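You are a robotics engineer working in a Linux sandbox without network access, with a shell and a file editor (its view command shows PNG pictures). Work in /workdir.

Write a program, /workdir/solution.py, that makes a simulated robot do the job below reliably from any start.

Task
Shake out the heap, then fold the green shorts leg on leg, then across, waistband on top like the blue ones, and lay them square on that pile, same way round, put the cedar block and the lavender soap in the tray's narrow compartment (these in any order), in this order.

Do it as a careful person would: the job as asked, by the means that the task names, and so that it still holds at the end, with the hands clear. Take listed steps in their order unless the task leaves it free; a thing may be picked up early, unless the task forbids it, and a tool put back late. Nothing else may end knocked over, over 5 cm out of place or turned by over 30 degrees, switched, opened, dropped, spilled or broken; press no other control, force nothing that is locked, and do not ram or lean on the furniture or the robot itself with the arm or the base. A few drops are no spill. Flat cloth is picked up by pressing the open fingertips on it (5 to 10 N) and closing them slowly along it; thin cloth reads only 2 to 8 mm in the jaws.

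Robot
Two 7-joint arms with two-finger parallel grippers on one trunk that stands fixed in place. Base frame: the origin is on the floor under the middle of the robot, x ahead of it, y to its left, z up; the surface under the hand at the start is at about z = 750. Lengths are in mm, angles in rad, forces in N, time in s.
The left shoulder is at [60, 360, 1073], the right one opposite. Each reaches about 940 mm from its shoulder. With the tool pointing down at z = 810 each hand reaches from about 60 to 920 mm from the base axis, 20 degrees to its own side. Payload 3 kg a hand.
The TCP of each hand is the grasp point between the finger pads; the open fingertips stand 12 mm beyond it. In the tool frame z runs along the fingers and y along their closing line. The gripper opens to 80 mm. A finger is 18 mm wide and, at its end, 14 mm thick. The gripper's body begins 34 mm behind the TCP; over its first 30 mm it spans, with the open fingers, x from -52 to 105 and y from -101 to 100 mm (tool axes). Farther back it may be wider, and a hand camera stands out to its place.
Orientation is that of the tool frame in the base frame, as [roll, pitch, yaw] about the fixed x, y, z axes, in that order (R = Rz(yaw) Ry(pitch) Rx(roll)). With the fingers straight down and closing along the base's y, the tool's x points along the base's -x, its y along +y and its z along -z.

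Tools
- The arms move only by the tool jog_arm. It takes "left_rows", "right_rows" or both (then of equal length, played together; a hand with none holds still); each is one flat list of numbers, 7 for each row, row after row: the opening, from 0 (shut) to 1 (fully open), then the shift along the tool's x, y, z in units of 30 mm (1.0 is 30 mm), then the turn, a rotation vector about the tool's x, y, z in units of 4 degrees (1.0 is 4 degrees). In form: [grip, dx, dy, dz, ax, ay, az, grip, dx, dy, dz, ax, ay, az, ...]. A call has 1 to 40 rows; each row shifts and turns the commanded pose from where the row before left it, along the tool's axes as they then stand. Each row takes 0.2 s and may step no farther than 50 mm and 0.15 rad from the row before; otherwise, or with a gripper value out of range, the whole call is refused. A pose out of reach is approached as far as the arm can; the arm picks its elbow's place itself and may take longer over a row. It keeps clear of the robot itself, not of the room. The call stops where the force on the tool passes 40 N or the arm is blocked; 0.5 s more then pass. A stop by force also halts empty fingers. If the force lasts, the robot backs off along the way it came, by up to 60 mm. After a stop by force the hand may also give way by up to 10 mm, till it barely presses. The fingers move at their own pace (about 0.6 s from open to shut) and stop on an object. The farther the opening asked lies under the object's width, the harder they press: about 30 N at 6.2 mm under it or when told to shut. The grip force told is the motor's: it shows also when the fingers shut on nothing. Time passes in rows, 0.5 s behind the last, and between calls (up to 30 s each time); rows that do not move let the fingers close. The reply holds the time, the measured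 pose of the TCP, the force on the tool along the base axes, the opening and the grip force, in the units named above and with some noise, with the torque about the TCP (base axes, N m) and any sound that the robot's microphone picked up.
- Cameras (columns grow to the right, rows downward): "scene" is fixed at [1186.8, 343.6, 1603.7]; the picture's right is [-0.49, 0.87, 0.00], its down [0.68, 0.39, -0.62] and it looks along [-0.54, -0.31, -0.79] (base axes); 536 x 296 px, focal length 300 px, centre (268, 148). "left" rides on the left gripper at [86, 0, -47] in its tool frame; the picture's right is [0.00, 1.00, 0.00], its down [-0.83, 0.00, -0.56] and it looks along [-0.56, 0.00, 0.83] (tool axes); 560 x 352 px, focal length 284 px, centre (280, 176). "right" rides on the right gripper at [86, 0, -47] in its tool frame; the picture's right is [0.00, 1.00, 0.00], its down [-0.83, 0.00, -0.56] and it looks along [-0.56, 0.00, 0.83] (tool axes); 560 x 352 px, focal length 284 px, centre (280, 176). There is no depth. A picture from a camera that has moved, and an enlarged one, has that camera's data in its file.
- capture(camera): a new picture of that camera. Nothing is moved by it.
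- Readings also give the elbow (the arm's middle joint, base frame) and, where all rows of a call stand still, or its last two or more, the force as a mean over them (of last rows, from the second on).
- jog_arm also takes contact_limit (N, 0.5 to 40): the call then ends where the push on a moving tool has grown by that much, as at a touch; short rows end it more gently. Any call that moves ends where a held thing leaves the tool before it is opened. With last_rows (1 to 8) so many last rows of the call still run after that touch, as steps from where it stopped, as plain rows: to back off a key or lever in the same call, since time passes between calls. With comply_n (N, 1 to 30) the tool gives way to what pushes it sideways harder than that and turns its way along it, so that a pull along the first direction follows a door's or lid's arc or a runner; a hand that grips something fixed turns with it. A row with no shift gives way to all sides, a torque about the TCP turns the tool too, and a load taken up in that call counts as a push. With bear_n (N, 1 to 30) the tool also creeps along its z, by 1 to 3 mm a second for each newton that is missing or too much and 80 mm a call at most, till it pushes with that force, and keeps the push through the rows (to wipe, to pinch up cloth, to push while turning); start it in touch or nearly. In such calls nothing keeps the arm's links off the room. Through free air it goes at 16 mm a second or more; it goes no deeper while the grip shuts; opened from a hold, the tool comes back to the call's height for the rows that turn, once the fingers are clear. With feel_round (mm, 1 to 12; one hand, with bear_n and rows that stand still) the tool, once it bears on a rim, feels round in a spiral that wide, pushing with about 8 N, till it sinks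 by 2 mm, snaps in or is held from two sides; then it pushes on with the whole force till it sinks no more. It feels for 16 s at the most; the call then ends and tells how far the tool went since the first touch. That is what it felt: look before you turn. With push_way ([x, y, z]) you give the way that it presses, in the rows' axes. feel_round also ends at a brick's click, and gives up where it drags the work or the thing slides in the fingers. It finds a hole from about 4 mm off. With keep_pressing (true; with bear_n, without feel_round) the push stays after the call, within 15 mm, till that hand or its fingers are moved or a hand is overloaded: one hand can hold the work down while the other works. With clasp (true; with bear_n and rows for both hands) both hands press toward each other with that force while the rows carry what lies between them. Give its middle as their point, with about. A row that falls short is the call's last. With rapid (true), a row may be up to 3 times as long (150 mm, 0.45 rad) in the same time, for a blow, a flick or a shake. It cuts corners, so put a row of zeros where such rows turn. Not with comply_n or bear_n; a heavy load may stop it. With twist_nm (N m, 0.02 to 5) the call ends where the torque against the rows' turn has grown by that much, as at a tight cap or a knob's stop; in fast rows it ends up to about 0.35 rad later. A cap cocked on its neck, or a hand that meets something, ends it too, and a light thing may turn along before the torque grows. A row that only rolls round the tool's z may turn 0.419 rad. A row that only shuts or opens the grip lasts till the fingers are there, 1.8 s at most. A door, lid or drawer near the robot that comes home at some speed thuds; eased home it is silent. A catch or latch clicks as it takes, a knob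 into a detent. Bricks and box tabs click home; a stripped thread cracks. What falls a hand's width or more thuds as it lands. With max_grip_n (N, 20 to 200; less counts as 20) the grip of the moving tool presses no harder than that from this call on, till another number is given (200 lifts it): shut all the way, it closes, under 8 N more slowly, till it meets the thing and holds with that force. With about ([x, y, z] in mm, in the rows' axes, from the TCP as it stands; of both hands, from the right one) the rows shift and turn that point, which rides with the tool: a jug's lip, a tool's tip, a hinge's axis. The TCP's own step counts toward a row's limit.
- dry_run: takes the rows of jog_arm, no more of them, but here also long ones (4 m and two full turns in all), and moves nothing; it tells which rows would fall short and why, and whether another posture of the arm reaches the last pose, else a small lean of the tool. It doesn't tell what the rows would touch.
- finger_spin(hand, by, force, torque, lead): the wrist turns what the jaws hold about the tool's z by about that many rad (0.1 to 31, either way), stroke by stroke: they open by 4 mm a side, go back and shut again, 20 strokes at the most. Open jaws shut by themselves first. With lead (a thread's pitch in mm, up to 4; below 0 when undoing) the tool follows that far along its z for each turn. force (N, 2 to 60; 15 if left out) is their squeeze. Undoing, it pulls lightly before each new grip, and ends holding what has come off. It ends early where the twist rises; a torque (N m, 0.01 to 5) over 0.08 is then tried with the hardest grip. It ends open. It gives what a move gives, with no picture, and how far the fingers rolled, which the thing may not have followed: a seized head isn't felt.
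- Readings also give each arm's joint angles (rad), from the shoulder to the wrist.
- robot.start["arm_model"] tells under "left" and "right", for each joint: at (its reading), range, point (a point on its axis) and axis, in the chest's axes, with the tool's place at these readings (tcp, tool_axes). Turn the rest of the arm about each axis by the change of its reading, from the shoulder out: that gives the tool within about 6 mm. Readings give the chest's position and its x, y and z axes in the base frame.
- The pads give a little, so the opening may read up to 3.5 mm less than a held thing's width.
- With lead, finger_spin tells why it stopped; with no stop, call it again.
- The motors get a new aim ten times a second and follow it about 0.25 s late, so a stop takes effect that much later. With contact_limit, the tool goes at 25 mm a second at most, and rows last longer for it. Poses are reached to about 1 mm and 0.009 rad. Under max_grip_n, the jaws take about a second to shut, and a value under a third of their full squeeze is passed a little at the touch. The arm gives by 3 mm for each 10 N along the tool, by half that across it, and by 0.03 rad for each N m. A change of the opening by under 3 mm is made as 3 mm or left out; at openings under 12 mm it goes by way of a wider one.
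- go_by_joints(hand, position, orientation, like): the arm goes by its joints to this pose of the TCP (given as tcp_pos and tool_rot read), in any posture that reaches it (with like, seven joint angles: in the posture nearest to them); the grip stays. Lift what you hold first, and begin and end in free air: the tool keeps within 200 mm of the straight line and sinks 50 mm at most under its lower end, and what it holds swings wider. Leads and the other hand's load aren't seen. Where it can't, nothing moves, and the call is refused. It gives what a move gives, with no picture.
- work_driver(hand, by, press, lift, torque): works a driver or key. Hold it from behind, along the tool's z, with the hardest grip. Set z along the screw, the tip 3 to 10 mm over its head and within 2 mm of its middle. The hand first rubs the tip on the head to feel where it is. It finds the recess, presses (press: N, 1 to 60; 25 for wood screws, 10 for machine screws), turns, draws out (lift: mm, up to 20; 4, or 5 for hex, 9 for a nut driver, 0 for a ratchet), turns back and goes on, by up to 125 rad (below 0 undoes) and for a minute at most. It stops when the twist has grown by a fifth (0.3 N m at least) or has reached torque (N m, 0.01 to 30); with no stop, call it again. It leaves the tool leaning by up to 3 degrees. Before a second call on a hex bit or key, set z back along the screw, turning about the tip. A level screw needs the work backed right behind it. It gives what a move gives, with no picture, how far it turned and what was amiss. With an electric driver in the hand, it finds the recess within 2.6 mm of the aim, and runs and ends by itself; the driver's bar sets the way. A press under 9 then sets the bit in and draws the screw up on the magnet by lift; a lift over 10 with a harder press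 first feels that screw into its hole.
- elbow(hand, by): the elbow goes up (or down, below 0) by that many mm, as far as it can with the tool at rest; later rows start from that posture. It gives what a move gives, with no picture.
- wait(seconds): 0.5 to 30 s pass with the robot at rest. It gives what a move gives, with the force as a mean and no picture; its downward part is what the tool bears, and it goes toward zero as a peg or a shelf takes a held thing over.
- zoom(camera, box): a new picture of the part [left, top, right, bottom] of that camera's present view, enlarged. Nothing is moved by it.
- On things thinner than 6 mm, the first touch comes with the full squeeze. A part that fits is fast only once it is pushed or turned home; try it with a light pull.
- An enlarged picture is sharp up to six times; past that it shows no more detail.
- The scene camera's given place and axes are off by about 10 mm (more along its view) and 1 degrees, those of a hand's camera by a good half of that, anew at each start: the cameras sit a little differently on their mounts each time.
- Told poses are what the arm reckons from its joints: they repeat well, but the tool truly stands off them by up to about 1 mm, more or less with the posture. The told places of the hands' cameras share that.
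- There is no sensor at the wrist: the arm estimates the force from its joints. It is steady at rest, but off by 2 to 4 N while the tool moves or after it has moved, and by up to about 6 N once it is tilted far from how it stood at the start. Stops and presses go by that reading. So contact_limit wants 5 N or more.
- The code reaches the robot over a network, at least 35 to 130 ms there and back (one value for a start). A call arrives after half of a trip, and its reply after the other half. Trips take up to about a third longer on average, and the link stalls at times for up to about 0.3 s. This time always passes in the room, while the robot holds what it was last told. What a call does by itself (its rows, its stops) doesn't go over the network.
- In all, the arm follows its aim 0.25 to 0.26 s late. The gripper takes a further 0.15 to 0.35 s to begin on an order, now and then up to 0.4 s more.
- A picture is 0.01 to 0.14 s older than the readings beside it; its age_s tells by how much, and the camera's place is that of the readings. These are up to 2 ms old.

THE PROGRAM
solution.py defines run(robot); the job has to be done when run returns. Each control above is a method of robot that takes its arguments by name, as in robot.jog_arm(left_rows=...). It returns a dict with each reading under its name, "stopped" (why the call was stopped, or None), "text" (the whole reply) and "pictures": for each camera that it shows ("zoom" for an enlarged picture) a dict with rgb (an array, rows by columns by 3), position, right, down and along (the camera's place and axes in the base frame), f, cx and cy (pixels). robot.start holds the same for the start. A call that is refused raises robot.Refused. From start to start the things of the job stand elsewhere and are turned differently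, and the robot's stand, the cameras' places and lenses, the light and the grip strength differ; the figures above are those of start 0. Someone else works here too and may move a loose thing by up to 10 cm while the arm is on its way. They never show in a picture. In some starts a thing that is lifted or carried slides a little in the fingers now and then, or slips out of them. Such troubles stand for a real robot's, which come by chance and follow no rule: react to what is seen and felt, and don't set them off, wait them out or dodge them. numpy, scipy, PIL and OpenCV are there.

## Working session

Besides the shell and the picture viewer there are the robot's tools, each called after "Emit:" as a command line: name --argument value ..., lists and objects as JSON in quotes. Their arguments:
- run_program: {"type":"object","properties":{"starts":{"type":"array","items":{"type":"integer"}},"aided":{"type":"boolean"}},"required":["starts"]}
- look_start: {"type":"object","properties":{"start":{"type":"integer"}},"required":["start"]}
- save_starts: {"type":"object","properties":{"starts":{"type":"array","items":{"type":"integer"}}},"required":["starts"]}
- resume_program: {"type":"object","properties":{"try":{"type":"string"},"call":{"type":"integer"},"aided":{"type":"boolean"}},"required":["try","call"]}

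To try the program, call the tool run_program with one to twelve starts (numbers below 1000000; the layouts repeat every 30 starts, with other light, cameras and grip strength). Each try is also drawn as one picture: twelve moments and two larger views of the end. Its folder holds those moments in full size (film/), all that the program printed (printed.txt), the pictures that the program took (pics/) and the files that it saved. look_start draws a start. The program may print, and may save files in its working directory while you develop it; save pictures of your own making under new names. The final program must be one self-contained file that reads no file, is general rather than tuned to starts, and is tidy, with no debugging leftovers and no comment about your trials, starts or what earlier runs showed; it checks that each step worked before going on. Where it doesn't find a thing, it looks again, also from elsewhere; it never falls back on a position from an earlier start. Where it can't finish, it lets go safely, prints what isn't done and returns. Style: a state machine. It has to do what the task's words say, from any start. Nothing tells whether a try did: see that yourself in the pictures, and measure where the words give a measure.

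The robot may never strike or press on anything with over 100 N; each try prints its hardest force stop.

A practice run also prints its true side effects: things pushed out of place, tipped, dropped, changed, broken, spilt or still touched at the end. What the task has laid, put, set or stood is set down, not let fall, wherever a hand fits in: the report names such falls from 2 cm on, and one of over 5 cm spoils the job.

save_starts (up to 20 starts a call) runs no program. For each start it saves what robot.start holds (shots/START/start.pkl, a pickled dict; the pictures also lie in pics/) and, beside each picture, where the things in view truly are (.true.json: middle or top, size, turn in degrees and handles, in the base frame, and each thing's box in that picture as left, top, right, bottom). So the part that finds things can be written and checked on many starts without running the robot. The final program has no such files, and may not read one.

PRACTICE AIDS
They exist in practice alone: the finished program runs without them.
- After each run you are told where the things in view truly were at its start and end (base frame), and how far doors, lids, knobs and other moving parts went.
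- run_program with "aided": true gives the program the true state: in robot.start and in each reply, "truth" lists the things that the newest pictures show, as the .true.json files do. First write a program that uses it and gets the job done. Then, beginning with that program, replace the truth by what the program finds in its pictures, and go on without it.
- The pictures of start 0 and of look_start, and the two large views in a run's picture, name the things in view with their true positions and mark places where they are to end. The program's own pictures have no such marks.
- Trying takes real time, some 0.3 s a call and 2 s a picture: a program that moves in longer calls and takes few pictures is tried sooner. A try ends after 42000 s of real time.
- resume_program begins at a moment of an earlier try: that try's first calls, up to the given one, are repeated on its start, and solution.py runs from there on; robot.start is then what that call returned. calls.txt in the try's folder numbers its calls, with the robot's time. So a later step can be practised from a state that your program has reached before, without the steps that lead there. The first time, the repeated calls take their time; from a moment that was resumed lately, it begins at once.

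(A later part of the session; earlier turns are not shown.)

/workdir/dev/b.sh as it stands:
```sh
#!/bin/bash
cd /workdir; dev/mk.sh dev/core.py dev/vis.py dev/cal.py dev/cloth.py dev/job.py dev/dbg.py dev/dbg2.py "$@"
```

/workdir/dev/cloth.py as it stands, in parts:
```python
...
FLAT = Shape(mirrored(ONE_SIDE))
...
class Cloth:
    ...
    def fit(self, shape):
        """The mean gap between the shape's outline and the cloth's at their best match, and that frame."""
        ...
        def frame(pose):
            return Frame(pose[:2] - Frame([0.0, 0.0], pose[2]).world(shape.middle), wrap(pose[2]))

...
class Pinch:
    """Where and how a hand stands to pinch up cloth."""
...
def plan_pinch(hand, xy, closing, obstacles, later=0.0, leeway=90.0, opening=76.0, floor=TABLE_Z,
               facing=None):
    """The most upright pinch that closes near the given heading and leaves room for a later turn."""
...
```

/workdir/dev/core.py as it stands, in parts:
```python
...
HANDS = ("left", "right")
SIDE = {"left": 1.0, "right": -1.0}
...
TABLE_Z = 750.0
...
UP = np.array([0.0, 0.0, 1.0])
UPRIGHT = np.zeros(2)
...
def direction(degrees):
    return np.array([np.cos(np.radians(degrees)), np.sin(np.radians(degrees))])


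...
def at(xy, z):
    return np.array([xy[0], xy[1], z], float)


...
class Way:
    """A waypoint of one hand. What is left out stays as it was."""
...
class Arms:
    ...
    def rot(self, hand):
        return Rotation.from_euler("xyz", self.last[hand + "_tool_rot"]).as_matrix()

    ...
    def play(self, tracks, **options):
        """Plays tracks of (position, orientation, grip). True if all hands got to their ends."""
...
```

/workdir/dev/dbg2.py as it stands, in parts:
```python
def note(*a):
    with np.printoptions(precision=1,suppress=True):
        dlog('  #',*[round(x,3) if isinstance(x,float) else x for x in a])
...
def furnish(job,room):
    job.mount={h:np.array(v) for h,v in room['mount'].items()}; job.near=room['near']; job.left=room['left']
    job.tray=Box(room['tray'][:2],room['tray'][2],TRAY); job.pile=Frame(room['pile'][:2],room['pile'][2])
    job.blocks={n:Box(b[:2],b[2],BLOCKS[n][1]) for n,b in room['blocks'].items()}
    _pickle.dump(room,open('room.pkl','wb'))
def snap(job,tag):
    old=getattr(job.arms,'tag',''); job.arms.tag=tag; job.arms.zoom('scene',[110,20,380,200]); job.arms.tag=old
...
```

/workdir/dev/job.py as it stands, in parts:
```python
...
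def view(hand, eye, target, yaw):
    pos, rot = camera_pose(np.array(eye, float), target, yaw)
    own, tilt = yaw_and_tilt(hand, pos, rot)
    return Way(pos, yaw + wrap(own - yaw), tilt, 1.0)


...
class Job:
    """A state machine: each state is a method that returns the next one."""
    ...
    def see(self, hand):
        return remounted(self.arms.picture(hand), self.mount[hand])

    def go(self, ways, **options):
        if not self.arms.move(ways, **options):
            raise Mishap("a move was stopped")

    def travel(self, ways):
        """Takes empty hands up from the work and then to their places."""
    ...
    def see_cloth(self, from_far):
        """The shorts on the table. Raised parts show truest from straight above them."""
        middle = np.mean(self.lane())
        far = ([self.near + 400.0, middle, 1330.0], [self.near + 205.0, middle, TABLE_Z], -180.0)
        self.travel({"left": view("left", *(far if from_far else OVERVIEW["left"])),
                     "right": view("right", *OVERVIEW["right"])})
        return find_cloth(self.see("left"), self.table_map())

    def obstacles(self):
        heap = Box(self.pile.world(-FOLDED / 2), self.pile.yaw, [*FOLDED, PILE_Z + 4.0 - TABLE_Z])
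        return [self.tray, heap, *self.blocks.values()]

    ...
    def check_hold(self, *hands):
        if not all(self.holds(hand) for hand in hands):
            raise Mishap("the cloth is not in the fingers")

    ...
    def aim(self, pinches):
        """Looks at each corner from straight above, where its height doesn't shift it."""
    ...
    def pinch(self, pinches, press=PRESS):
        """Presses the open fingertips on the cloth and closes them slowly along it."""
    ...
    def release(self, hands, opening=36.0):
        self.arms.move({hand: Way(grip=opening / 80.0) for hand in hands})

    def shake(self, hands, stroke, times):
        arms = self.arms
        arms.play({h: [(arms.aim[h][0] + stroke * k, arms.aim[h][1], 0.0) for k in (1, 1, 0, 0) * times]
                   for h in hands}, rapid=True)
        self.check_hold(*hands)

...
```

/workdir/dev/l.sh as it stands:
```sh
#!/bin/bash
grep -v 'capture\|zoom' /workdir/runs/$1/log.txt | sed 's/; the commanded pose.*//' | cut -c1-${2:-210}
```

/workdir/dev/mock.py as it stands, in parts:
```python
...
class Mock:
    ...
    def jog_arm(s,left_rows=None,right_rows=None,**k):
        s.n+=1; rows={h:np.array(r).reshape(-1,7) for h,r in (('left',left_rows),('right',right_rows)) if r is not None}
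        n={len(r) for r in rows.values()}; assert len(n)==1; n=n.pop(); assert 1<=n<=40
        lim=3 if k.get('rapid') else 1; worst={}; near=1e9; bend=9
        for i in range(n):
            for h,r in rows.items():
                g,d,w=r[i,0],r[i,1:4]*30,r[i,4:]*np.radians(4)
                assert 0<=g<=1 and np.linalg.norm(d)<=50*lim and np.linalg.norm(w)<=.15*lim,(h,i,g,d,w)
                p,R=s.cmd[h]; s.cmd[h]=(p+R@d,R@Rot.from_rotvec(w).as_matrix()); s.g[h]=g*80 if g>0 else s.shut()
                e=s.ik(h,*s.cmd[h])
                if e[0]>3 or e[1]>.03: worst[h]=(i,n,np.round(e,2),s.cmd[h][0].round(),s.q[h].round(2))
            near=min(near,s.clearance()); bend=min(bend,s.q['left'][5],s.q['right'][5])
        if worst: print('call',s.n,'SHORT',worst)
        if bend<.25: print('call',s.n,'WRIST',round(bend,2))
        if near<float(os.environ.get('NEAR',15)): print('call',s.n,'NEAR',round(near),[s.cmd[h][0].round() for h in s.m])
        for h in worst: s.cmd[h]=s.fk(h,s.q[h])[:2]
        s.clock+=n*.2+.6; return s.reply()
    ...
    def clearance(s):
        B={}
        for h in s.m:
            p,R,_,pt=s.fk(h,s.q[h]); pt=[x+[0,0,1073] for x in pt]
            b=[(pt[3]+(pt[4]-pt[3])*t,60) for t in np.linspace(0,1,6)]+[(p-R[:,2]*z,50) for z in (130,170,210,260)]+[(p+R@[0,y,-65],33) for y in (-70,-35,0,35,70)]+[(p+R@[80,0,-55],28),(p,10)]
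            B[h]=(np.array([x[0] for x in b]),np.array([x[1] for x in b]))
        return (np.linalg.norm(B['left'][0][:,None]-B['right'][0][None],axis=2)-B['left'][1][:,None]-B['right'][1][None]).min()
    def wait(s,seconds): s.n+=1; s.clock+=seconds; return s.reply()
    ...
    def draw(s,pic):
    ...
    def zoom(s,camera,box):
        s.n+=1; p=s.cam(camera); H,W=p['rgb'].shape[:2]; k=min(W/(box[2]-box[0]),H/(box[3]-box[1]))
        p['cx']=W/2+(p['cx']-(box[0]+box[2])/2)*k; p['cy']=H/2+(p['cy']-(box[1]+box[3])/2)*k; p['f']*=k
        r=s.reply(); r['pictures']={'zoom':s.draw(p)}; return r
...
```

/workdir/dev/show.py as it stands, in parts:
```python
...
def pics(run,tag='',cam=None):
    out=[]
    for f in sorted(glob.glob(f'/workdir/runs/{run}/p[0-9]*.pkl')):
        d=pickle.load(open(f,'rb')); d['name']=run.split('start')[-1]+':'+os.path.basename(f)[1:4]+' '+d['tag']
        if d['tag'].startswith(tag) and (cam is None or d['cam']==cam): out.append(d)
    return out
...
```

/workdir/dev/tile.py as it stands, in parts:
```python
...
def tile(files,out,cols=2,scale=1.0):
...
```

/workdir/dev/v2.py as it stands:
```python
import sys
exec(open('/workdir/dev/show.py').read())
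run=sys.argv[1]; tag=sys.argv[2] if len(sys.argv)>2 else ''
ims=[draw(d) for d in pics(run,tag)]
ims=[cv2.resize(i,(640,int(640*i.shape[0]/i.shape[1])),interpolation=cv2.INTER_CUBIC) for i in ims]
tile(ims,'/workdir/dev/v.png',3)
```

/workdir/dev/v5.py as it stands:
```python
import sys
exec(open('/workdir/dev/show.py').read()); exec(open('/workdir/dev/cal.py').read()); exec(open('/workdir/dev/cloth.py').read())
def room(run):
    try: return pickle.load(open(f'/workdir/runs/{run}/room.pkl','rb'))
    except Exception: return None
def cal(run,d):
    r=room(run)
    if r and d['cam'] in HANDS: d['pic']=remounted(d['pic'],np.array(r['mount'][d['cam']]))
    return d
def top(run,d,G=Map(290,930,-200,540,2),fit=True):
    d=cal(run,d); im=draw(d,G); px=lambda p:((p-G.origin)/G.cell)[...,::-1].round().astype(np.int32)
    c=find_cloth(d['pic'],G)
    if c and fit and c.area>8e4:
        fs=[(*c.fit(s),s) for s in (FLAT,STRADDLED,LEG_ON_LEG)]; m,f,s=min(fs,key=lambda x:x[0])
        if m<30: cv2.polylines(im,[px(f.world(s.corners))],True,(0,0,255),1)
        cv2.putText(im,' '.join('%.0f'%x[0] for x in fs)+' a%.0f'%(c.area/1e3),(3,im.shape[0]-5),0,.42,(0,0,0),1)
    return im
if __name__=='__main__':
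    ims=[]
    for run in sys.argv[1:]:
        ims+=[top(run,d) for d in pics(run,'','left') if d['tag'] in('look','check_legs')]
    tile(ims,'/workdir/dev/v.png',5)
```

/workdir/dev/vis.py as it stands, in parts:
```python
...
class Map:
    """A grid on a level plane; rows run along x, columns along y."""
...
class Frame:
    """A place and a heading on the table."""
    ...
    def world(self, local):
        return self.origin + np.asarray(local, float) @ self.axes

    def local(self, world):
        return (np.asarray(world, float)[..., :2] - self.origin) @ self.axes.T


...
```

View /workdir/dev/v.png

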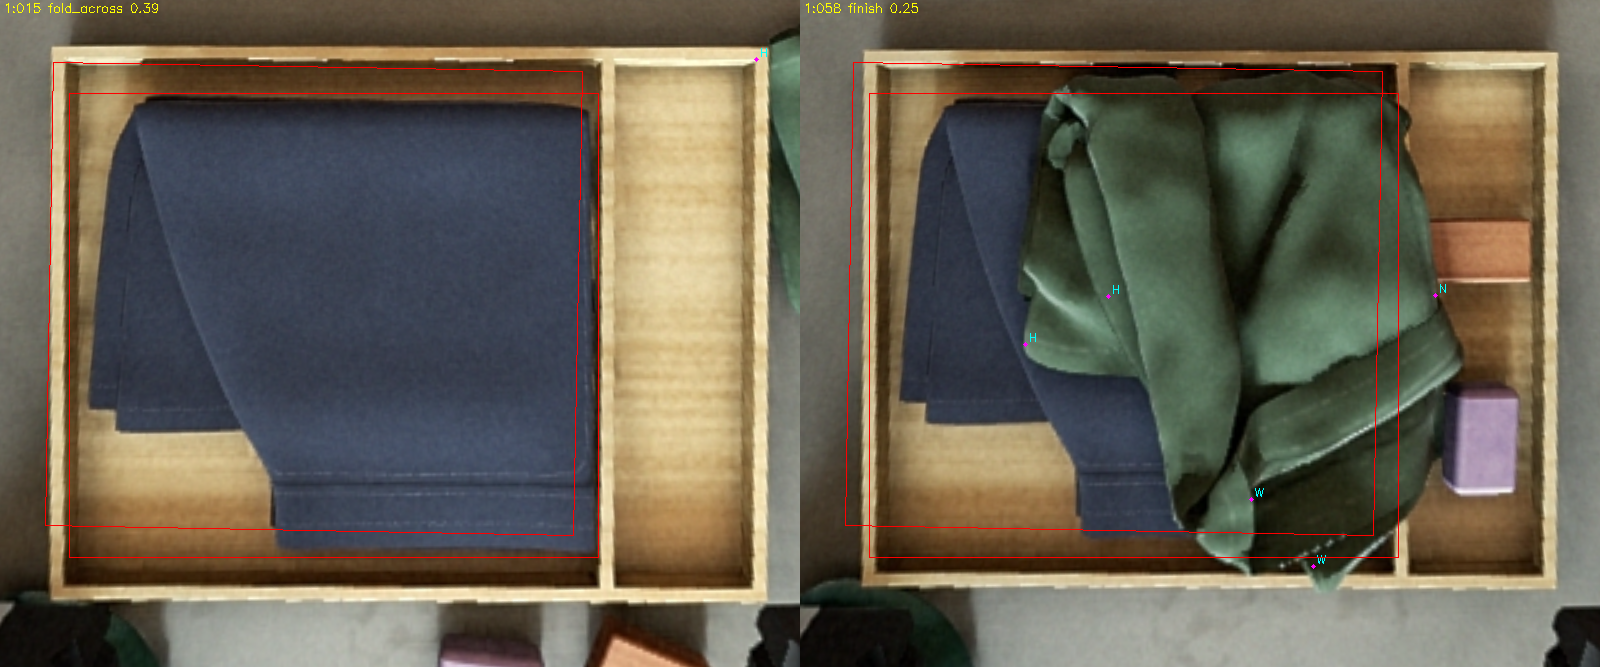

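```bash
cd /workdir; cat > dev/e9.py <<'E'

ROOM={'mount': {'left': [-4.222, 6.077, 3.256, 0.151, -0.128, -0.633], 'right': [-0.873, 3.627, -2.099, -0.472, -0.211, -0.958]}, 'near': 340.0, 'left': 504.0, 'tray': [556.2, -355.8, 0.0], 'pile': [689.4, -244.0, -0.67], 'blocks': {'cedar block': [777.4, -203.8, 69.0]}}
BACK,GATHER=150.,1
def fold_legs(self):
    arms=self.arms; cloth,frame=self.cloth,self.frame
    loc=frame.local(cloth.outline); inner=loc[(abs(loc[:,1])<70)&(loc[:,0]>-430)&(loc[:,0]<-180)]
    apex=inner[inner[:,0]>inner[:,0].max()-5].mean(0)
    waist=np.median(loc[(abs(loc[:,1]-apex[1])<25)&(loc[:,0]>-90),0])
    row=inner[abs(inner[:,0]-apex[0]+BACK)<4,1] if BACK>10 else apex[1:]
    pts={'left':frame.world([waist-32,apex[1]]),'right':frame.world([apex[0]-BACK,(row.min()+row.max())/2])}
    note('centre',apex,waist,row.min(),row.max(),pts)
    pinches={h:plan_pinch(h,pts[h],frame.yaw+90,self.obstacles(),leeway=0.,opening=80.,facing={'left':180.,'right':0.}[h]) for h in HANDS}
    note({h:(p.yaw,p.tilt) for h,p in pinches.items()})
    for _ in range(GATHER):
        p=pinches['right']
        self.travel({h:Way(q.pos+75*UP,q.yaw,q.tilt,1.) for h,q in pinches.items()})
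        self.go({'right':[Way(p.pos+40*UP),Way(p.pos-10*p.rot[:,2])]},step=30.)
        arms.play({'right':[(*arms.aim['right'],g) for g in (1,1,1,.8,.6,.45,.45)]},bear_n=6.)
        self.go({'right':[Way(p.pos+25*UP),Way(p.pos+50*UP,grip=1.)]},step=25.)
        snap(self,'gathered')
    self.pinch(pinches)
    span=np.linalg.norm(pts['left']-pts['right']); x0=self.near+105+(190-BACK)*.6
    def both(*P): return {h:[Way([x0+span*(h=='left'),y,TABLE_Z+z],pinches[h].yaw-frame.yaw,UPRIGHT) for y,z in P] for h in HANDS}
    y=pts['right'][1]
    self.go(both((y-20,90),(y-150,200),(-50,345)),step=40.,hold=2)
    self.check_hold(*HANDS); snap(self,'hang')
    self.shake(HANDS,np.array([0,-60.,0]),2)
    snap(self,'shaken')
    self.go(both((-70,310),(-20,270),(80,170),(200,70),(300,45),(320,28)),step=40.)
    self.check_hold(*HANDS); snap(self,'legs')
    self.release(HANDS)
    return self.check_legs
Job.fold_legs=fold_legs
def mock_setup(r):
    r.poly=lambda:(Frame([810,170],0).world(FLAT.corners),755)
def run(robot):
    job=Job(robot); furnish(job,ROOM); A=job.arms; A.tag='look'
    job.variant=(0.,18.,8.)
    job.cloth=job.see_cloth(True); m,job.frame=job.cloth.fit(FLAT)
    job.run(job.fold_legs,lambda j,n: n in('look','let_go','fold_across'))
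E
dev/b.sh dev/e9.py; NEAR=50 python3 dev/mock.py 1; cut -c1-250 /tmp/mock/log.txt | sed 's/| 530 158.*//' | grep -v capture
```

```text
call 3 NEAR 14 [array([774., 178., 837.]), array([401., 175., 838.])]
call 4 NEAR 22 [array([774., 178., 837.]), array([401., 175., 773.])]
call 6 NEAR 27 [array([774., 178., 837.]), array([400., 174., 812.])]
call 8 NEAR 8 [array([774., 178., 837.]), array([400., 174., 837.])]
call 9 NEAR 18 [array([774., 178., 774.]), array([400., 174., 774.])]
call 10 NEAR 26 [array([774., 178., 774.]), array([400., 174., 774.])]
call 11 NEAR -13 [array([ 843.,  -50., 1095.]), array([ 469.,  -50., 1095.])]
call 13 SHORT {'left': (5, 8, array([110.57,   0.18]), array([ 843., -110., 1095.]), array([ 0.56,  1.08, -0.04,  0.58, -0.02,  0.79, -2.58]))}
call 13 NEAR 27 [array([ 843.,  -50., 1095.]), array([ 469.,  -50., 1095.])]
call 15 NEAR -50 [array([843., 320., 778.]), array([469., 320., 778.])]
call 17 NEAR -38 [array([843., 320., 778.]), array([469., 320., 778.])]
call 18 NEAR -71 [array([ 670.,  184., 1262.]), array([ 534., -340., 1126.])]
clock 26.0 calls 20
[1 2.8s 0r] look L(670 184 1262) g80.0 f(0 0 0) R(534 -340 1126) g80.0 f(0 0 0) 
  # centre [-255.3   -0.8] 1.051 -28.122 27.943 {'left': array([774. , 177.8]), 'right': array([399.7, 174.2])}
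  # {'left': (np.float64(-179.34192314806774), array([-0., -0.])), 'right': (np.float64(0.6580768519322646), array([0., 0.]))}
[3 4.8s 0r] fold_legs L(774 178 837) g80.0 f(0 0 0) R(401 175 838) g80.0 f(0 0 0) 
[4 6.0s 0r] fold_legs L(774 178 837) g80.0 f(0 0 0) R(401 175 773) g80.0 f(0 0 0) 
[5 8.0s 0r] fold_legs L(774 178 837) g80.0 f(0 0 0) R(401 175 773) g36.0 f(0 0 0) 
[6 9.0s 0r] fold_legs L(774 178 837) g80.0 f(0 0 0) R(400 174 812) g80.0 f(0 0 0) 
[7] zoom scene gathered
[8 10.0s 0r] fold_legs L(774 178 837) g80.0 f(0 0 0) R(400 174 837) g80.0 f(0 0 0) 
[9 11.2s 0r] fold_legs L(774 178 774) g80.0 f(0 0 0) R(400 174 774) g80.0 f(0 0 0) 
[10 13.2s 0r] fold_legs L(774 178 774) g4.0 f(0 0 0) R(400 174 774) g4.0 f(0 0 0) 
[11 16.8s 0r] fold_legs L(843 -50 1095) g4.0 f(0 0 0) R(469 -50 1095) g4.0 f(0 0 0) 
[12] zoom scene hang
[13 19.0s 0r] fold_legs L(843 -50 1095) g4.0 f(0 0 0) R(469 -50 1095) g4.0 f(0 0 0) 
[14] zoom scene shaken
[15 22.8s 0r] fold_legs L(843 320 778) g4.0 f(0 0 0) R(469 320 778) g4.0 f(0 0 0) 
[16] zoom scene legs
[17 23.6s 0r] fold_legs L(843 320 778) g36.0 f(0 0 0) R(469 320 778) g36.0 f(0 0 0) 
[18 26.0s 1r] check_legs L(670 184 1262) g80.0 f(0 0 0) R(534 -340 1126) g80.0 f(0 0 0) 
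  # leg on leg 64.926 [738.5 -48.5] -93.257 218632.0
[20] zoom scene folded
```

```bash
cd /workdir; python3 - <<'E'
s=open('dev/e9.py').read()
a=s.index("    span=np.linalg"); b=s.index("    self.check_hold(*HANDS); snap(self,'legs')")
s=s[:a]+'''    span=np.linalg.norm(pts['left']-pts['right']); y0=self.left-130-span/2; mid=(pts['left']+pts['right'])/2
    def both(*P): return {h:[Way(at(np.array([x,y])+direction(a)*span/2*SIDE[h],TABLE_Z+z),pinches[h].yaw-frame.yaw+a,UPRIGHT) for x,y,z,a in P] for h in HANDS}
    self.go(both((*mid,70,frame.yaw+5),(*mid,170,25),(mid[0]+30,y0,270,50),(mid[0]+80,y0,340,70),(self.near+400,y0,350,90)),step=45.,hold=2)
    self.check_hold(*HANDS); snap(self,'hang')
    self.shake(HANDS,np.array([-70.,0,0]),2)
    snap(self,'shaken')
    n=self.near
    self.go(both((n+460,y0,320,90),(n+420,y0,275,90),(n+320,y0,170,90),(n+200,y0,70,90),(n+90,y0,45,90),(n+70,y0,28,90)),step=40.)
'''+s[b:]
open('dev/e9.py','w').write(s)
s=open('dev/mock.py').read()
s=s.replace("        return (np.linalg.norm(B['left'][0][:,None]-B['right'][0][None],axis=2)-B['left'][1][:,None]-B['right'][1][None]).min()","        D=np.linalg.norm(B['left'][0][:,None]-B['right'][0][None],axis=2)-B['left'][1][:,None]-B['right'][1][None]; i,j=np.unravel_index(D.argmin(),D.shape)\n        if D.min()<s.closest[0]: s.closest=(D.min().round(),i,j,B['left'][0][i].round(),B['right'][0][j].round())\n        return D.min()")
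s=s.replace("near=1e9; bend=9","near=1e9; bend=9; s.closest=(1e9,)").replace("[s.cmd[h][0].round() for h in s.m])","[s.cmd[h][0].round() for h in s.m],*s.closest[1:])")
open('dev/mock.py','w').write(s)
E
dev/b.sh dev/e9.py; NEAR=50 python3 dev/mock.py 1
```

```text
call 3 NEAR 14 [array([774., 178., 837.]), array([401., 175., 838.])] 2 9 [ 483.  253. 1146.] [ 400.  174. 1098.]
call 4 NEAR 22 [array([774., 178., 837.]), array([401., 175., 773.])] 2 9 [ 483.  253. 1146.] [ 400.  175. 1080.]
call 6 NEAR 27 [array([774., 178., 837.]), array([400., 174., 812.])] 2 9 [ 483.  253. 1146.] [ 400.  174. 1072.]
call 8 NEAR 8 [array([774., 178., 837.]), array([400., 174., 837.])] 2 9 [ 478.  255. 1172.] [ 400.  174. 1135.]
call 9 NEAR 18 [array([774., 178., 774.]), array([400., 174., 774.])] 2 9 [ 486.  253. 1134.] [ 400.  174. 1080.]
call 10 NEAR 26 [array([774., 178., 774.]), array([400., 174., 774.])] 2 9 [ 492.  251. 1099.] [ 400.  174. 1034.]
call 11 NEAR 30 [array([ 740.,  374., 1100.]), array([ 740.,   -0., 1100.])] 2 9 [ 488.  255. 1118.] [ 400.  166. 1057.]
call 15 WRIST 0.07
call 17 WRIST 0.07
clock 26.400000000000002 calls 20
```

```bash
cd /workdir; python3 - <<'E'
s=open('dev/e9.py').read()
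s=s.replace("    note({h:(p.yaw","    pinches['left']=Pinch(pts['left'],pinches['left'].yaw,-20.,80.,TABLE_Z)\n    note({h:(p.yaw")
s=s.replace("q.pos+75*UP","q.pos+55*UP")
open('dev/e9.py','w').write(s)
E
dev/b.sh dev/e9.py; NEAR=50 python3 dev/mock.py 1
```

```text
call 3 NEAR 2 [array([770., 178., 820.]), array([401., 175., 818.])] 2 9 [ 448.  255. 1138.] [ 400.  175. 1078.]
call 4 NEAR 11 [array([770., 178., 820.]), array([401., 175., 773.])] 2 9 [ 448.  255. 1138.] [ 400.  175. 1063.]
call 5 NEAR 27 [array([770., 178., 820.]), array([401., 175., 773.])] 3 9 [ 507.  242. 1088.] [ 400.  175. 1033.]
call 6 NEAR 5 [array([770., 178., 820.]), array([400., 174., 812.])] 2 9 [ 448.  255. 1138.] [ 400.  174. 1072.]
call 8 NEAR -8 [array([770., 178., 840.]), array([400., 174., 837.])] 2 9 [ 437.  259. 1178.] [ 400.  174. 1135.]
call 9 NEAR 3 [array([766., 178., 776.]), array([400., 174., 774.])] 2 9 [ 448.  256. 1140.] [ 400.  174. 1080.]
call 10 NEAR 10 [array([766., 178., 776.]), array([400., 174., 774.])] 2 9 [ 454.  254. 1106.] [ 400.  174. 1034.]
call 11 NEAR 24 [array([ 740.,  374., 1100.]), array([ 740.,   -0., 1100.])] 2 9 [ 463.  262. 1121.] [ 400.  169. 1049.]
call 15 WRIST 0.07
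call 17 WRIST 0.07
clock 26.400000000000002 calls 20
```

Emit:
resume_program --try "009_start1" --call 84 --aided true

```text
start 1: the program ran to its end; ended at 244 s after 20 calls; force stops 0; side effects: none; picture: runs/012_start1/film.png
truly, at the start (base frame, mm): green shorts middle [576.0, 117.0, 781.0], its own corners (two of the hem, then the upper outer ends) [[530.0, 158.0, 751.0], [550.0, 50.0, 751.0], [561.0, 39.0, 783.0], [470.0, 115.0, 752.0]], the middle of its top edge [610.0, 37.0, 807.0], 22% lying open; cedar block middle [778.0, -206.0, 761.0], turned -113.0 degrees; tray's narrow compartment top [556.0, -186.0, 756.0], turned -90.0 degrees; lavender soap middle [781.0, -307.0, 762.0], turned -97.0 degrees; folded blue shorts middle [555.0, -400.0, 780.0], turned -90.0 degrees; pine linen tray middle [555.0, -355.0, 762.0], turned -90.0 degrees; folded blue shorts middle [539.0, -412.0, 764.0], turned -91.0 degrees
truly, at the end (base frame, mm): green shorts middle [534.0, 226.0, 761.0], its own corners (two of the hem, then the upper outer ends) [[542.0, 191.0, 752.0], [651.0, -54.0, 764.0], [599.0, 386.0, 757.0], [522.0, 402.0, 777.0]], the middle of its top edge [426.0, 317.0, 763.0], 48% lying open; cedar block middle [778.0, -206.0, 761.0], turned -113.0 degrees; tray's narrow compartment top [556.0, -186.0, 756.0], turned -90.0 degrees; lavender soap middle [781.0, -307.0, 762.0], turned -97.0 degrees; folded blue shorts middle [555.0, -400.0, 780.0], turned -90.0 degrees; folded blue shorts middle [539.0, -412.0, 764.0], turned -91.0 degrees; pine linen tray middle [555.0, -355.0, 762.0], turned -90.0 degrees
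```

```bash
cd /workdir; dev/l.sh 012_start1 330; python3 dev/v2.py 012_start1
```

```text
[1 210.5s 4r] look L(670 184 1262) g80.2 f(-1 1 1) R(533 -340 1126) g79.8 f(1 -1 -1) | 389 373 761 / 392 -118 766 / 805 -8 752 / 773 332 757 / 718 161 752 0.78 796.0 
  # centre [-268.    12.6] -8.228 -24.698 65.466 {'left': array([772.1, 181.9]), 'right': array([394.3, 175.3])}
  # {'left': (np.float64(-177.80494616235518), array([20. ,  0.8])), 'right': (np.float64(2.1950538376448208), array([0., 0.]))}
[3 213.4s 9r] fold_legs L(769 180 820) g80.2 f(-1 1 1) R(395 174 816) g79.8 f(-1 -1 -0) | 389 373 761 / 392 -118 766 / 805 -8 752 / 773 332 757 / 718 161 752 0.78 796.0 
[4 214.3s 12r] fold_legs L(769 180 820) g80.2 f(-1 0 1) R(395 174 771) g79.8 f(0 -1 -0) | 389 373 761 / 392 -118 766 / 805 -8 752 / 773 332 757 / 718 161 752 0.78 796.0 
[5 218.1s 42r] fold_legs L(769 180 820) g80.2 f(-1 0 1) R(396 175 764) g35.0 f(-1 -0 6) | 383 363 761 / 384 -110 766 / 805 -8 751 / 772 333 755 / 718 161 752 0.78 795.0 
[6 219.7s 51r] fold_legs L(769 180 820) g80.2 f(-0 0 0) R(394 174 809) g80.2 f(0 -1 0) | 383 363 761 / 384 -110 766 / 805 -8 751 / 772 333 755 / 718 161 752 0.78 795.0 
[8 221.4s 53r] fold_legs L(768 181 839) g80.2 f(-1 -0 1) R(394 174 834) g80.2 f(1 0 0) | 383 363 761 / 384 -110 766 / 805 -8 751 / 772 333 755 / 718 161 752 0.78 795.0 
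[9 222.8s 58r] fold_legs L(764 180 775) g80.2 f(-1 -0 1) R(394 174 771) g80.2 f(-1 0 -0) | 383 363 761 / 384 -110 766 / 805 -8 751 / 772 332 756 / 718 161 752 0.79 795.0 
[10 228.2s 102r] fold_legs L(768 180 768) g3.4 f(-1 -0 7) R(395 176 766) g6.5 f(1 -1 8) | 378 334 760 / 360 -74 766 / 806 -6 752 / 780 312 753 / 716 158 751 0.77 796.0 
[11 232.8s 139r] fold_legs L(741 375 1095) g3.0 f(-1 -1 -1) R(740 -6 1092) g2.3 f(-1 2 0) | 593 160 758 / 719 -42 822 / 765 377 890 / 759 390 951 / 747 319 1067 0.19 1103.0 
[13 235.6s 163r] fold_legs L(741 375 1095) g3.0 f(-1 -2 -1) R(740 -6 1092) g2.3 f(-2 1 -2) | 692 184 764 / 704 -45 822 / 740 380 888 / 738 393 949 / 747 319 1066 0.13 1102.0 
[15 239.4s 201r] fold_legs L(410 375 776) g3.0 f(1 1 1) R(408 -6 773) g2.3 f(0 0 1) | 542 191 752 / 651 -55 764 / 599 386 759 / 517 402 777 / 427 316 763 0.47 793.0 
[17 240.6s 213r] fold_legs L(410 375 776) g36.1 f(0 1 1) R(408 -6 773) g36.5 f(-1 0 1) | 542 191 752 / 651 -54 764 / 599 386 757 / 522 402 777 / 426 317 764 0.48 795.0 
[18 243.5s 221r] check_legs L(671 186 1258) g80.2 f(-1 -0 2) R(534 -342 1120) g80.2 f(-2 0 0) | 542 191 752 / 651 -54 764 / 599 386 757 / 522 402 777 / 426 317 763 0.48 795.0 
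  # leg on leg 10.078 [413.3 426.3] 86.898 118852.0
```

View /workdir/dev/v.png

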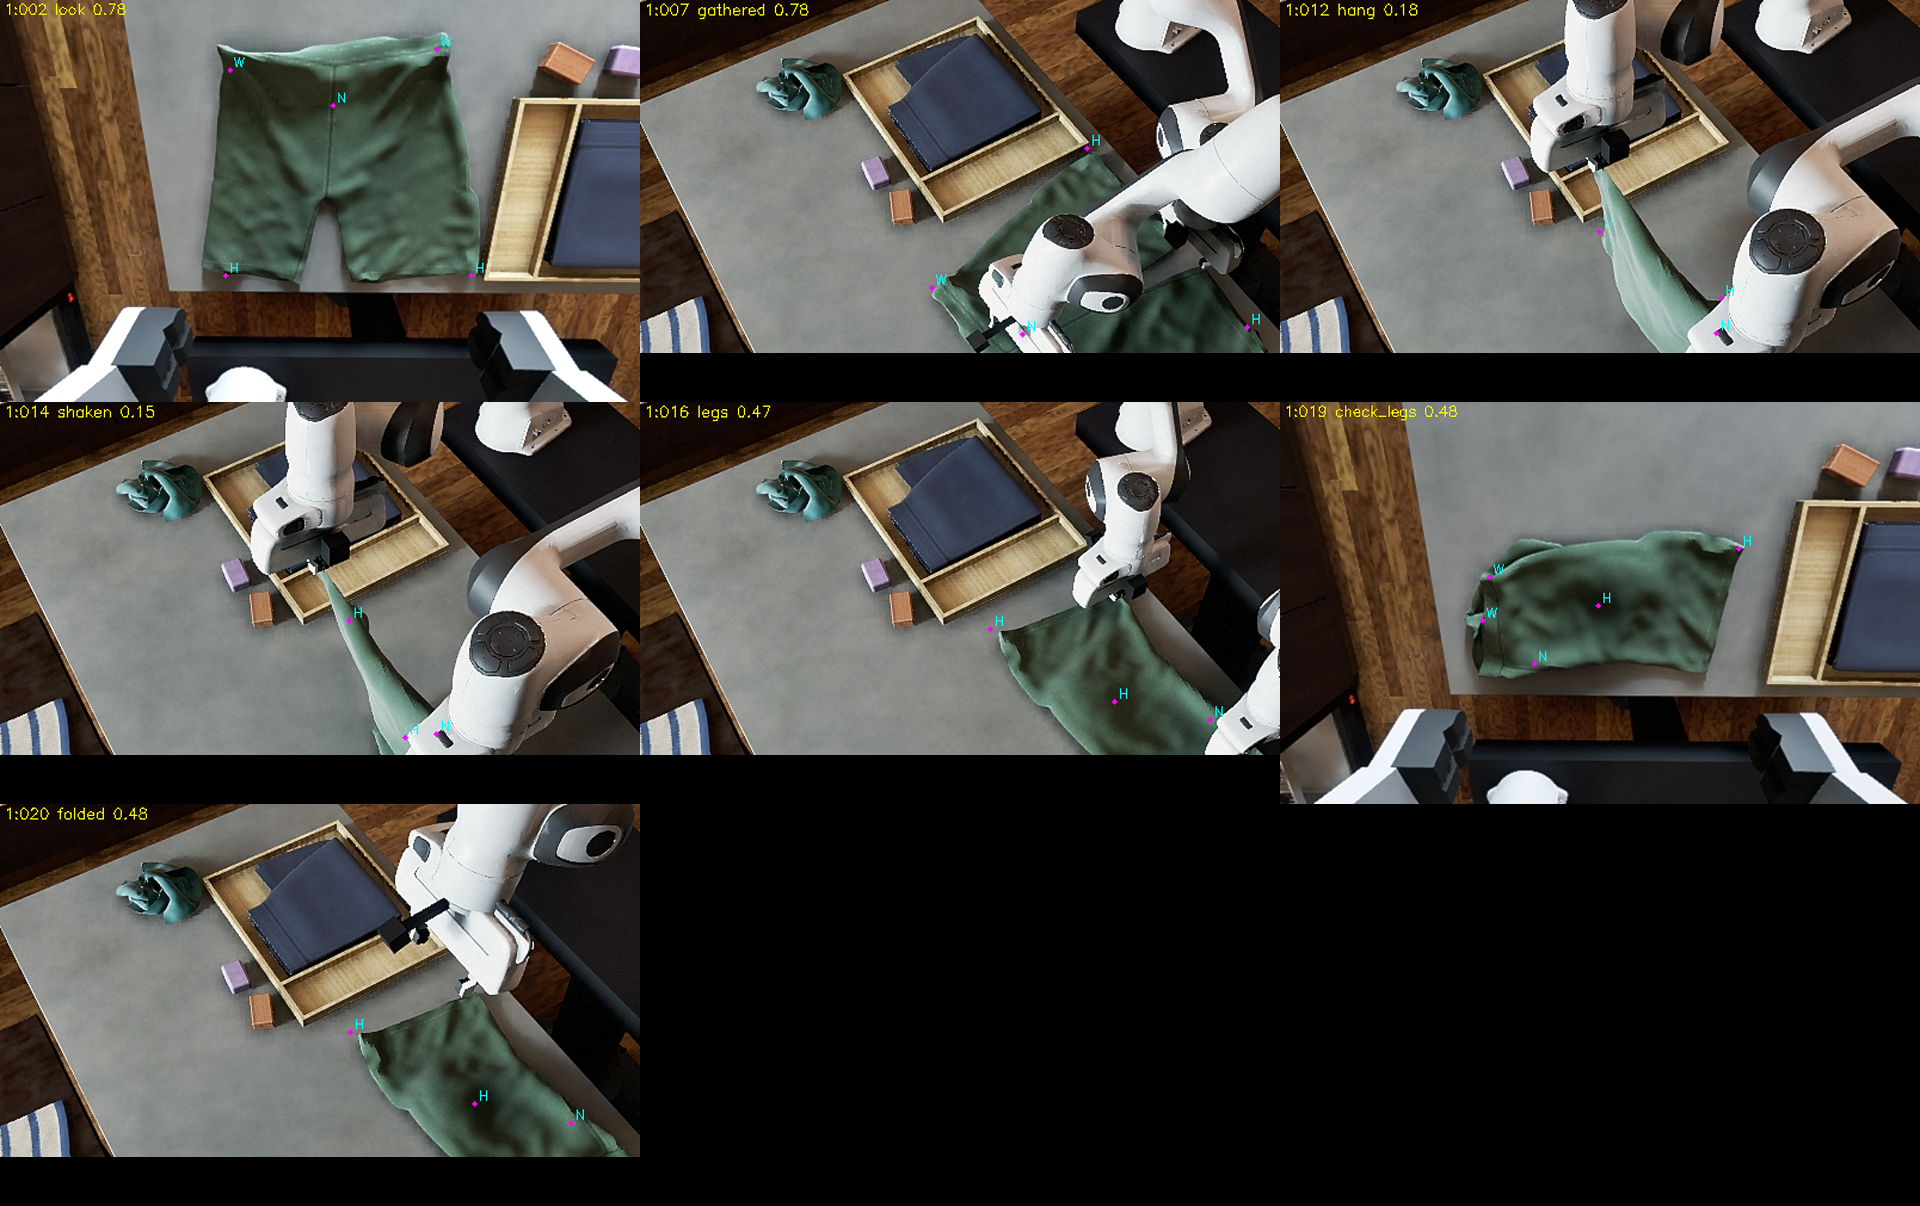

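```bash
cd /workdir; sed -i 's/^BACK,GATHER=.*/BACK,GATHER=75.,1/' dev/e9.py; sed -i "s/snap(self,'gathered')/pass/; s/; snap(self,'hang')//; s/^    snap(self,'shaken')/    pass/; s/; snap(self,'legs')//" dev/e9.py
cat >> dev/e9.py <<'E'
    A.zoom('left',[60,90,400,300]); job.travel({'right':view('right',[job.near+230,-130,900],[job.near+200,150,750],90)}); job.see('right')
E
dev/b.sh dev/e9.py; python3 dev/mock.py 1
```

```text
call 3 NEAR -36 [array([770., 178., 820.]), array([476., 176., 818.])] 3 9 [ 507.  242. 1088.] [ 475.  175. 1078.]
call 4 NEAR -33 [array([770., 178., 820.]), array([476., 176., 773.])] 3 9 [ 507.  242. 1088.] [ 475.  175. 1063.]
call 5 NEAR -18 [array([770., 178., 820.]), array([476., 176., 773.])] 3 9 [ 507.  242. 1088.] [ 475.  175. 1033.]
call 6 NEAR -35 [array([770., 178., 820.]), array([475., 175., 812.])] 3 9 [ 507.  242. 1088.] [ 475.  175. 1072.]
call 7 NEAR -37 [array([770., 178., 840.]), array([475., 175., 837.])] 3 9 [ 499.  244. 1133.] [ 475.  175. 1135.]
call 8 NEAR -35 [array([766., 178., 776.]), array([475., 175., 774.])] 3 9 [ 507.  242. 1090.] [ 475.  175. 1080.]
call 9 NEAR -33 [array([766., 178., 776.]), array([475., 175., 774.])] 3 9 [ 510.  241. 1052.] [ 475.  175. 1034.]
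call 10 NEAR -18 [array([ 740.,  374., 1100.]), array([ 740.,   75., 1100.])] 3 9 [ 523.  246. 1071.] [ 475.  171. 1049.]
call 12 WRIST 0.07
call 13 WRIST 0.07
clock 28.400000000000002 calls 19
```

Emit:
resume_program --try "009_start1" --call 84 --aided true

```text
start 1: the program ran to its end; ended at 248 s after 19 calls; force stops 0; side effects: none; picture: runs/013_start1/film.png
truly, at the start (base frame, mm): green shorts middle [576.0, 117.0, 781.0], its own corners (two of the hem, then the upper outer ends) [[530.0, 158.0, 751.0], [550.0, 50.0, 751.0], [561.0, 39.0, 783.0], [470.0, 115.0, 752.0]], the middle of its top edge [610.0, 37.0, 807.0], 22% lying open; cedar block middle [778.0, -206.0, 761.0], turned -113.0 degrees; tray's narrow compartment top [556.0, -186.0, 756.0], turned -90.0 degrees; lavender soap middle [781.0, -307.0, 762.0], turned -97.0 degrees; folded blue shorts middle [555.0, -400.0, 780.0], turned -90.0 degrees; pine linen tray middle [555.0, -355.0, 762.0], turned -90.0 degrees; folded blue shorts middle [539.0, -412.0, 764.0], turned -91.0 degrees
truly, at the end (base frame, mm): green shorts middle [505.0, 196.0, 759.0], its own corners (two of the hem, then the upper outer ends) [[645.0, -16.0, 762.0], [642.0, -47.0, 766.0], [577.0, 380.0, 752.0], [525.0, 366.0, 775.0]], the middle of its top edge [409.0, 315.0, 764.0], 47% lying open; cedar block middle [778.0, -206.0, 761.0], turned -113.0 degrees; tray's narrow compartment top [556.0, -186.0, 756.0], turned -90.0 degrees; lavender soap middle [781.0, -307.0, 762.0], turned -97.0 degrees; pine linen tray middle [555.0, -355.0, 762.0], turned -90.0 degrees; folded blue shorts middle [555.0, -400.0, 780.0], turned -90.0 degrees; folded blue shorts middle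 [539.0, -412.0, 764.0], turned -91.0 degrees
```

```bash
cd /workdir; dev/l.sh 013_start1 330; python3 dev/v2.py 013_start1 check
```

```text
[1 210.5s 4r] look L(670 184 1262) g80.2 f(-1 1 1) R(533 -340 1126) g79.8 f(1 -1 -1) | 389 373 761 / 392 -118 766 / 805 -8 752 / 773 332 757 / 718 161 752 0.78 796.0 
  # centre [-268.    12.6] -8.228 -9.698 46.567 {'left': array([772.1, 181.9]), 'right': array([469.3, 176.2])}
  # {'left': (np.float64(-177.80494616235518), array([20. ,  0.8])), 'right': (np.float64(2.1950538376448208), array([0., 0.]))}
[3 213.9s 9r] fold_legs L(768 181 819) g80.2 f(-0 0 2) R(469 175 817) g79.8 f(0 -0 0) | 389 373 761 / 392 -118 766 / 805 -8 752 / 773 332 757 / 718 161 752 0.78 796.0 
[4 214.8s 12r] fold_legs L(768 181 819) g80.2 f(-1 -0 3) R(470 176 772) g79.8 f(0 -0 -1) | 389 373 761 / 392 -118 766 / 805 -8 752 / 773 332 757 / 718 161 752 0.78 796.0 
[5 219.0s 42r] fold_legs L(768 181 819) g80.2 f(-1 -0 3) R(471 176 764) g35.3 f(-1 -0 6) | 386 363 761 / 384 -104 766 / 805 -8 751 / 772 333 755 / 718 161 752 0.78 795.0 
[6 220.5s 48r] fold_legs L(768 181 819) g80.2 f(-1 -0 2) R(468 176 810) g80.2 f(0 -1 -1) | 386 363 761 / 384 -104 766 / 805 -8 751 / 772 333 755 / 718 161 752 0.78 795.0 
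[7 221.4s 49r] fold_legs L(768 179 842) g80.2 f(-0 -1 1) R(468 176 837) g80.2 f(-4 0 1) | 386 363 761 / 384 -104 766 / 805 -8 751 / 772 333 755 / 718 161 752 0.78 795.0 
[8 222.6s 53r] fold_legs L(764 181 775) g80.2 f(-1 -0 2) R(468 176 772) g80.2 f(-0 0 0) | 386 363 761 / 384 -104 766 / 805 -8 751 / 772 332 755 / 718 161 752 0.79 795.0 
[9 230.4s 127r] fold_legs L(768 180 768) g7.2 f(-0 -0 7) R(469 175 764) g4.6 f(-0 -1 7) | 379 329 761 / 365 -62 766 / 803 2 752 / 776 313 753 / 715 164 756 0.73 796.0 
[10 235.1s 174r] fold_legs L(742 375 1095) g4.2 f(1 -1 -0) R(739 73 1096) g4.2 f(-1 1 -1) | 730 23 825 / 738 0 837 / 760 377 897 / 734 375 940 / 746 316 1076 0.13 1111.0 
[11 237.9s 202r] fold_legs L(742 375 1096) g4.2 f(-0 -0 -0) R(738 73 1095) g4.2 f(-1 1 -1) | 630 35 846 / 650 13 852 / 721 374 899 / 707 373 943 / 745 316 1076 0.19 1109.0 
[12 242.0s 240r] fold_legs L(410 375 776) g4.2 f(0 -0 1) R(409 71 775) g4.2 f(1 1 1) | 644 -16 762 / 641 -47 766 / 576 379 752 / 522 366 773 / 415 314 766 0.44 791.0 
[13 243.2s 250r] fold_legs L(410 374 776) g36.1 f(-0 0 1) R(409 71 774) g36.1 f(0 -0 1) | 645 -16 762 / 642 -47 766 / 577 380 752 / 525 365 775 / 410 315 764 0.46 792.0 
[14 245.6s 259r] check_legs L(672 185 1259) g79.8 f(0 -0 0) R(535 -340 1122) g80.2 f(1 -0 -2) | 645 -16 762 / 642 -47 766 / 577 380 752 / 525 366 775 / 409 315 764 0.47 792.0 
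  # leg on leg 9.354 [381.4 416.3] 89.168 117096.0
[18 247.6s 262r] fold_across L(671 186 1259) g79.8 f(-1 -0 3) R(561 -32 895) g80.2 f(-0 0 1) | 645 -16 762 / 642 -47 766 / 577 380 752 / 525 366 775 / 409 315 764 0.47 792.0 
```

View /workdir/dev/v.png

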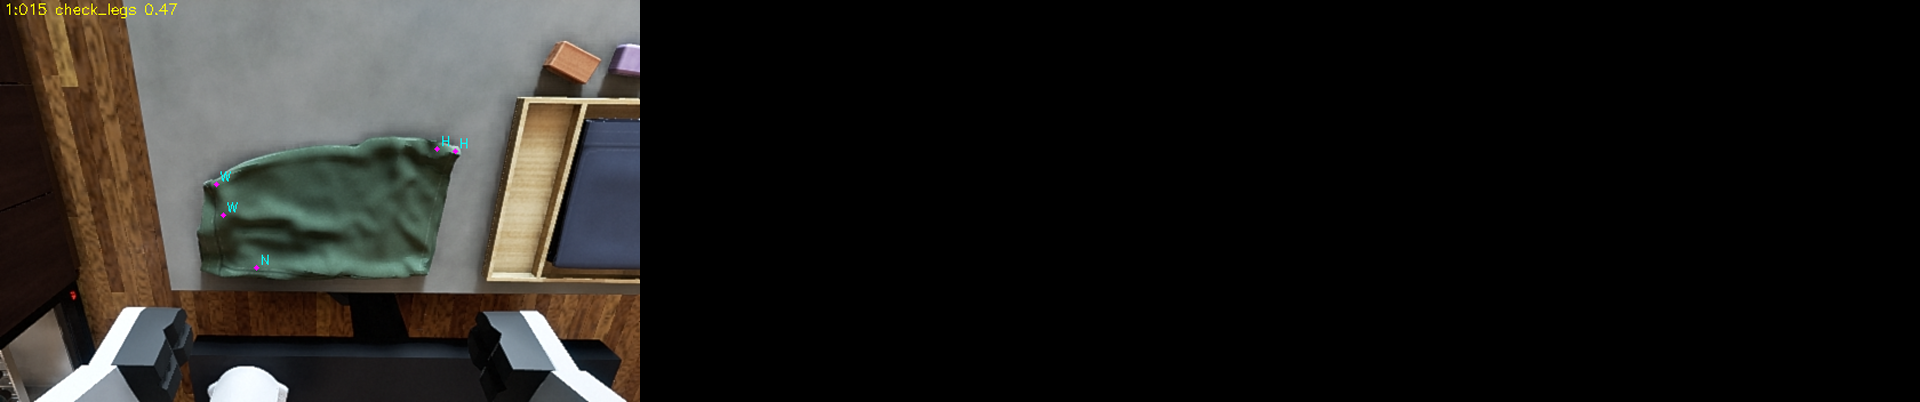

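```bash
cd /workdir; cat > /tmp/a.py <<'E'
exec(open('/workdir/dev/v5.py').read().split("if __name__")[0])
run=sys.argv[1]; ds=pics(run)
ims=[top(run,ds[1],Map(320,760,-120,500,1.))]+[cv2.resize(draw(d),None,fx=1.2,fy=1.2) for d in ds[2:]]
tile(ims,'/workdir/dev/v.png',2)
E
python3 /tmp/a.py 013_start1; cat dev/tile.py; grep -n "joint angles\|elbow" runs/013_start1/calls.txt | head -3; ls runs/013_start1 | head -30
```

```text
import sys,cv2,numpy as np,os
def tile(files,out,cols=2,scale=1.0):
    ims=[]
    for f in files:
        im=cv2.imread(f) if isinstance(f,str) else f
        if scale!=1: im=cv2.resize(im,None,fx=scale,fy=scale,interpolation=cv2.INTER_AREA if scale<1 else cv2.INTER_CUBIC)
        im=im.copy()
        if isinstance(f,str): cv2.putText(im,os.path.basename(f)[:-4],(4,14),0,0.45,(0,255,255),1)
        ims.append(im)
    H=max(i.shape[0] for i in ims);W=max(i.shape[1] for i in ims)
    ims=[np.pad(i,((0,H-i.shape[0]),(0,W-i.shape[1]),(0,0))) for i in ims]
    while len(ims)%cols: ims.append(np.zeros_like(ims[0]))
    cv2.imwrite(out,np.vstack([np.hstack(ims[i:i+cols]) for i in range(0,len(ims),cols)]))
if __name__=='__main__':
    tile(sys.argv[4:],sys.argv[1],int(sys.argv[2]),float(sys.argv[3]))
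calls.txt
film
film.png
log.txt
p002.pkl
p015.pkl
p016.pkl
p017.pkl
p019.pkl
pics
printed.txt
room.pkl
solution.py
```

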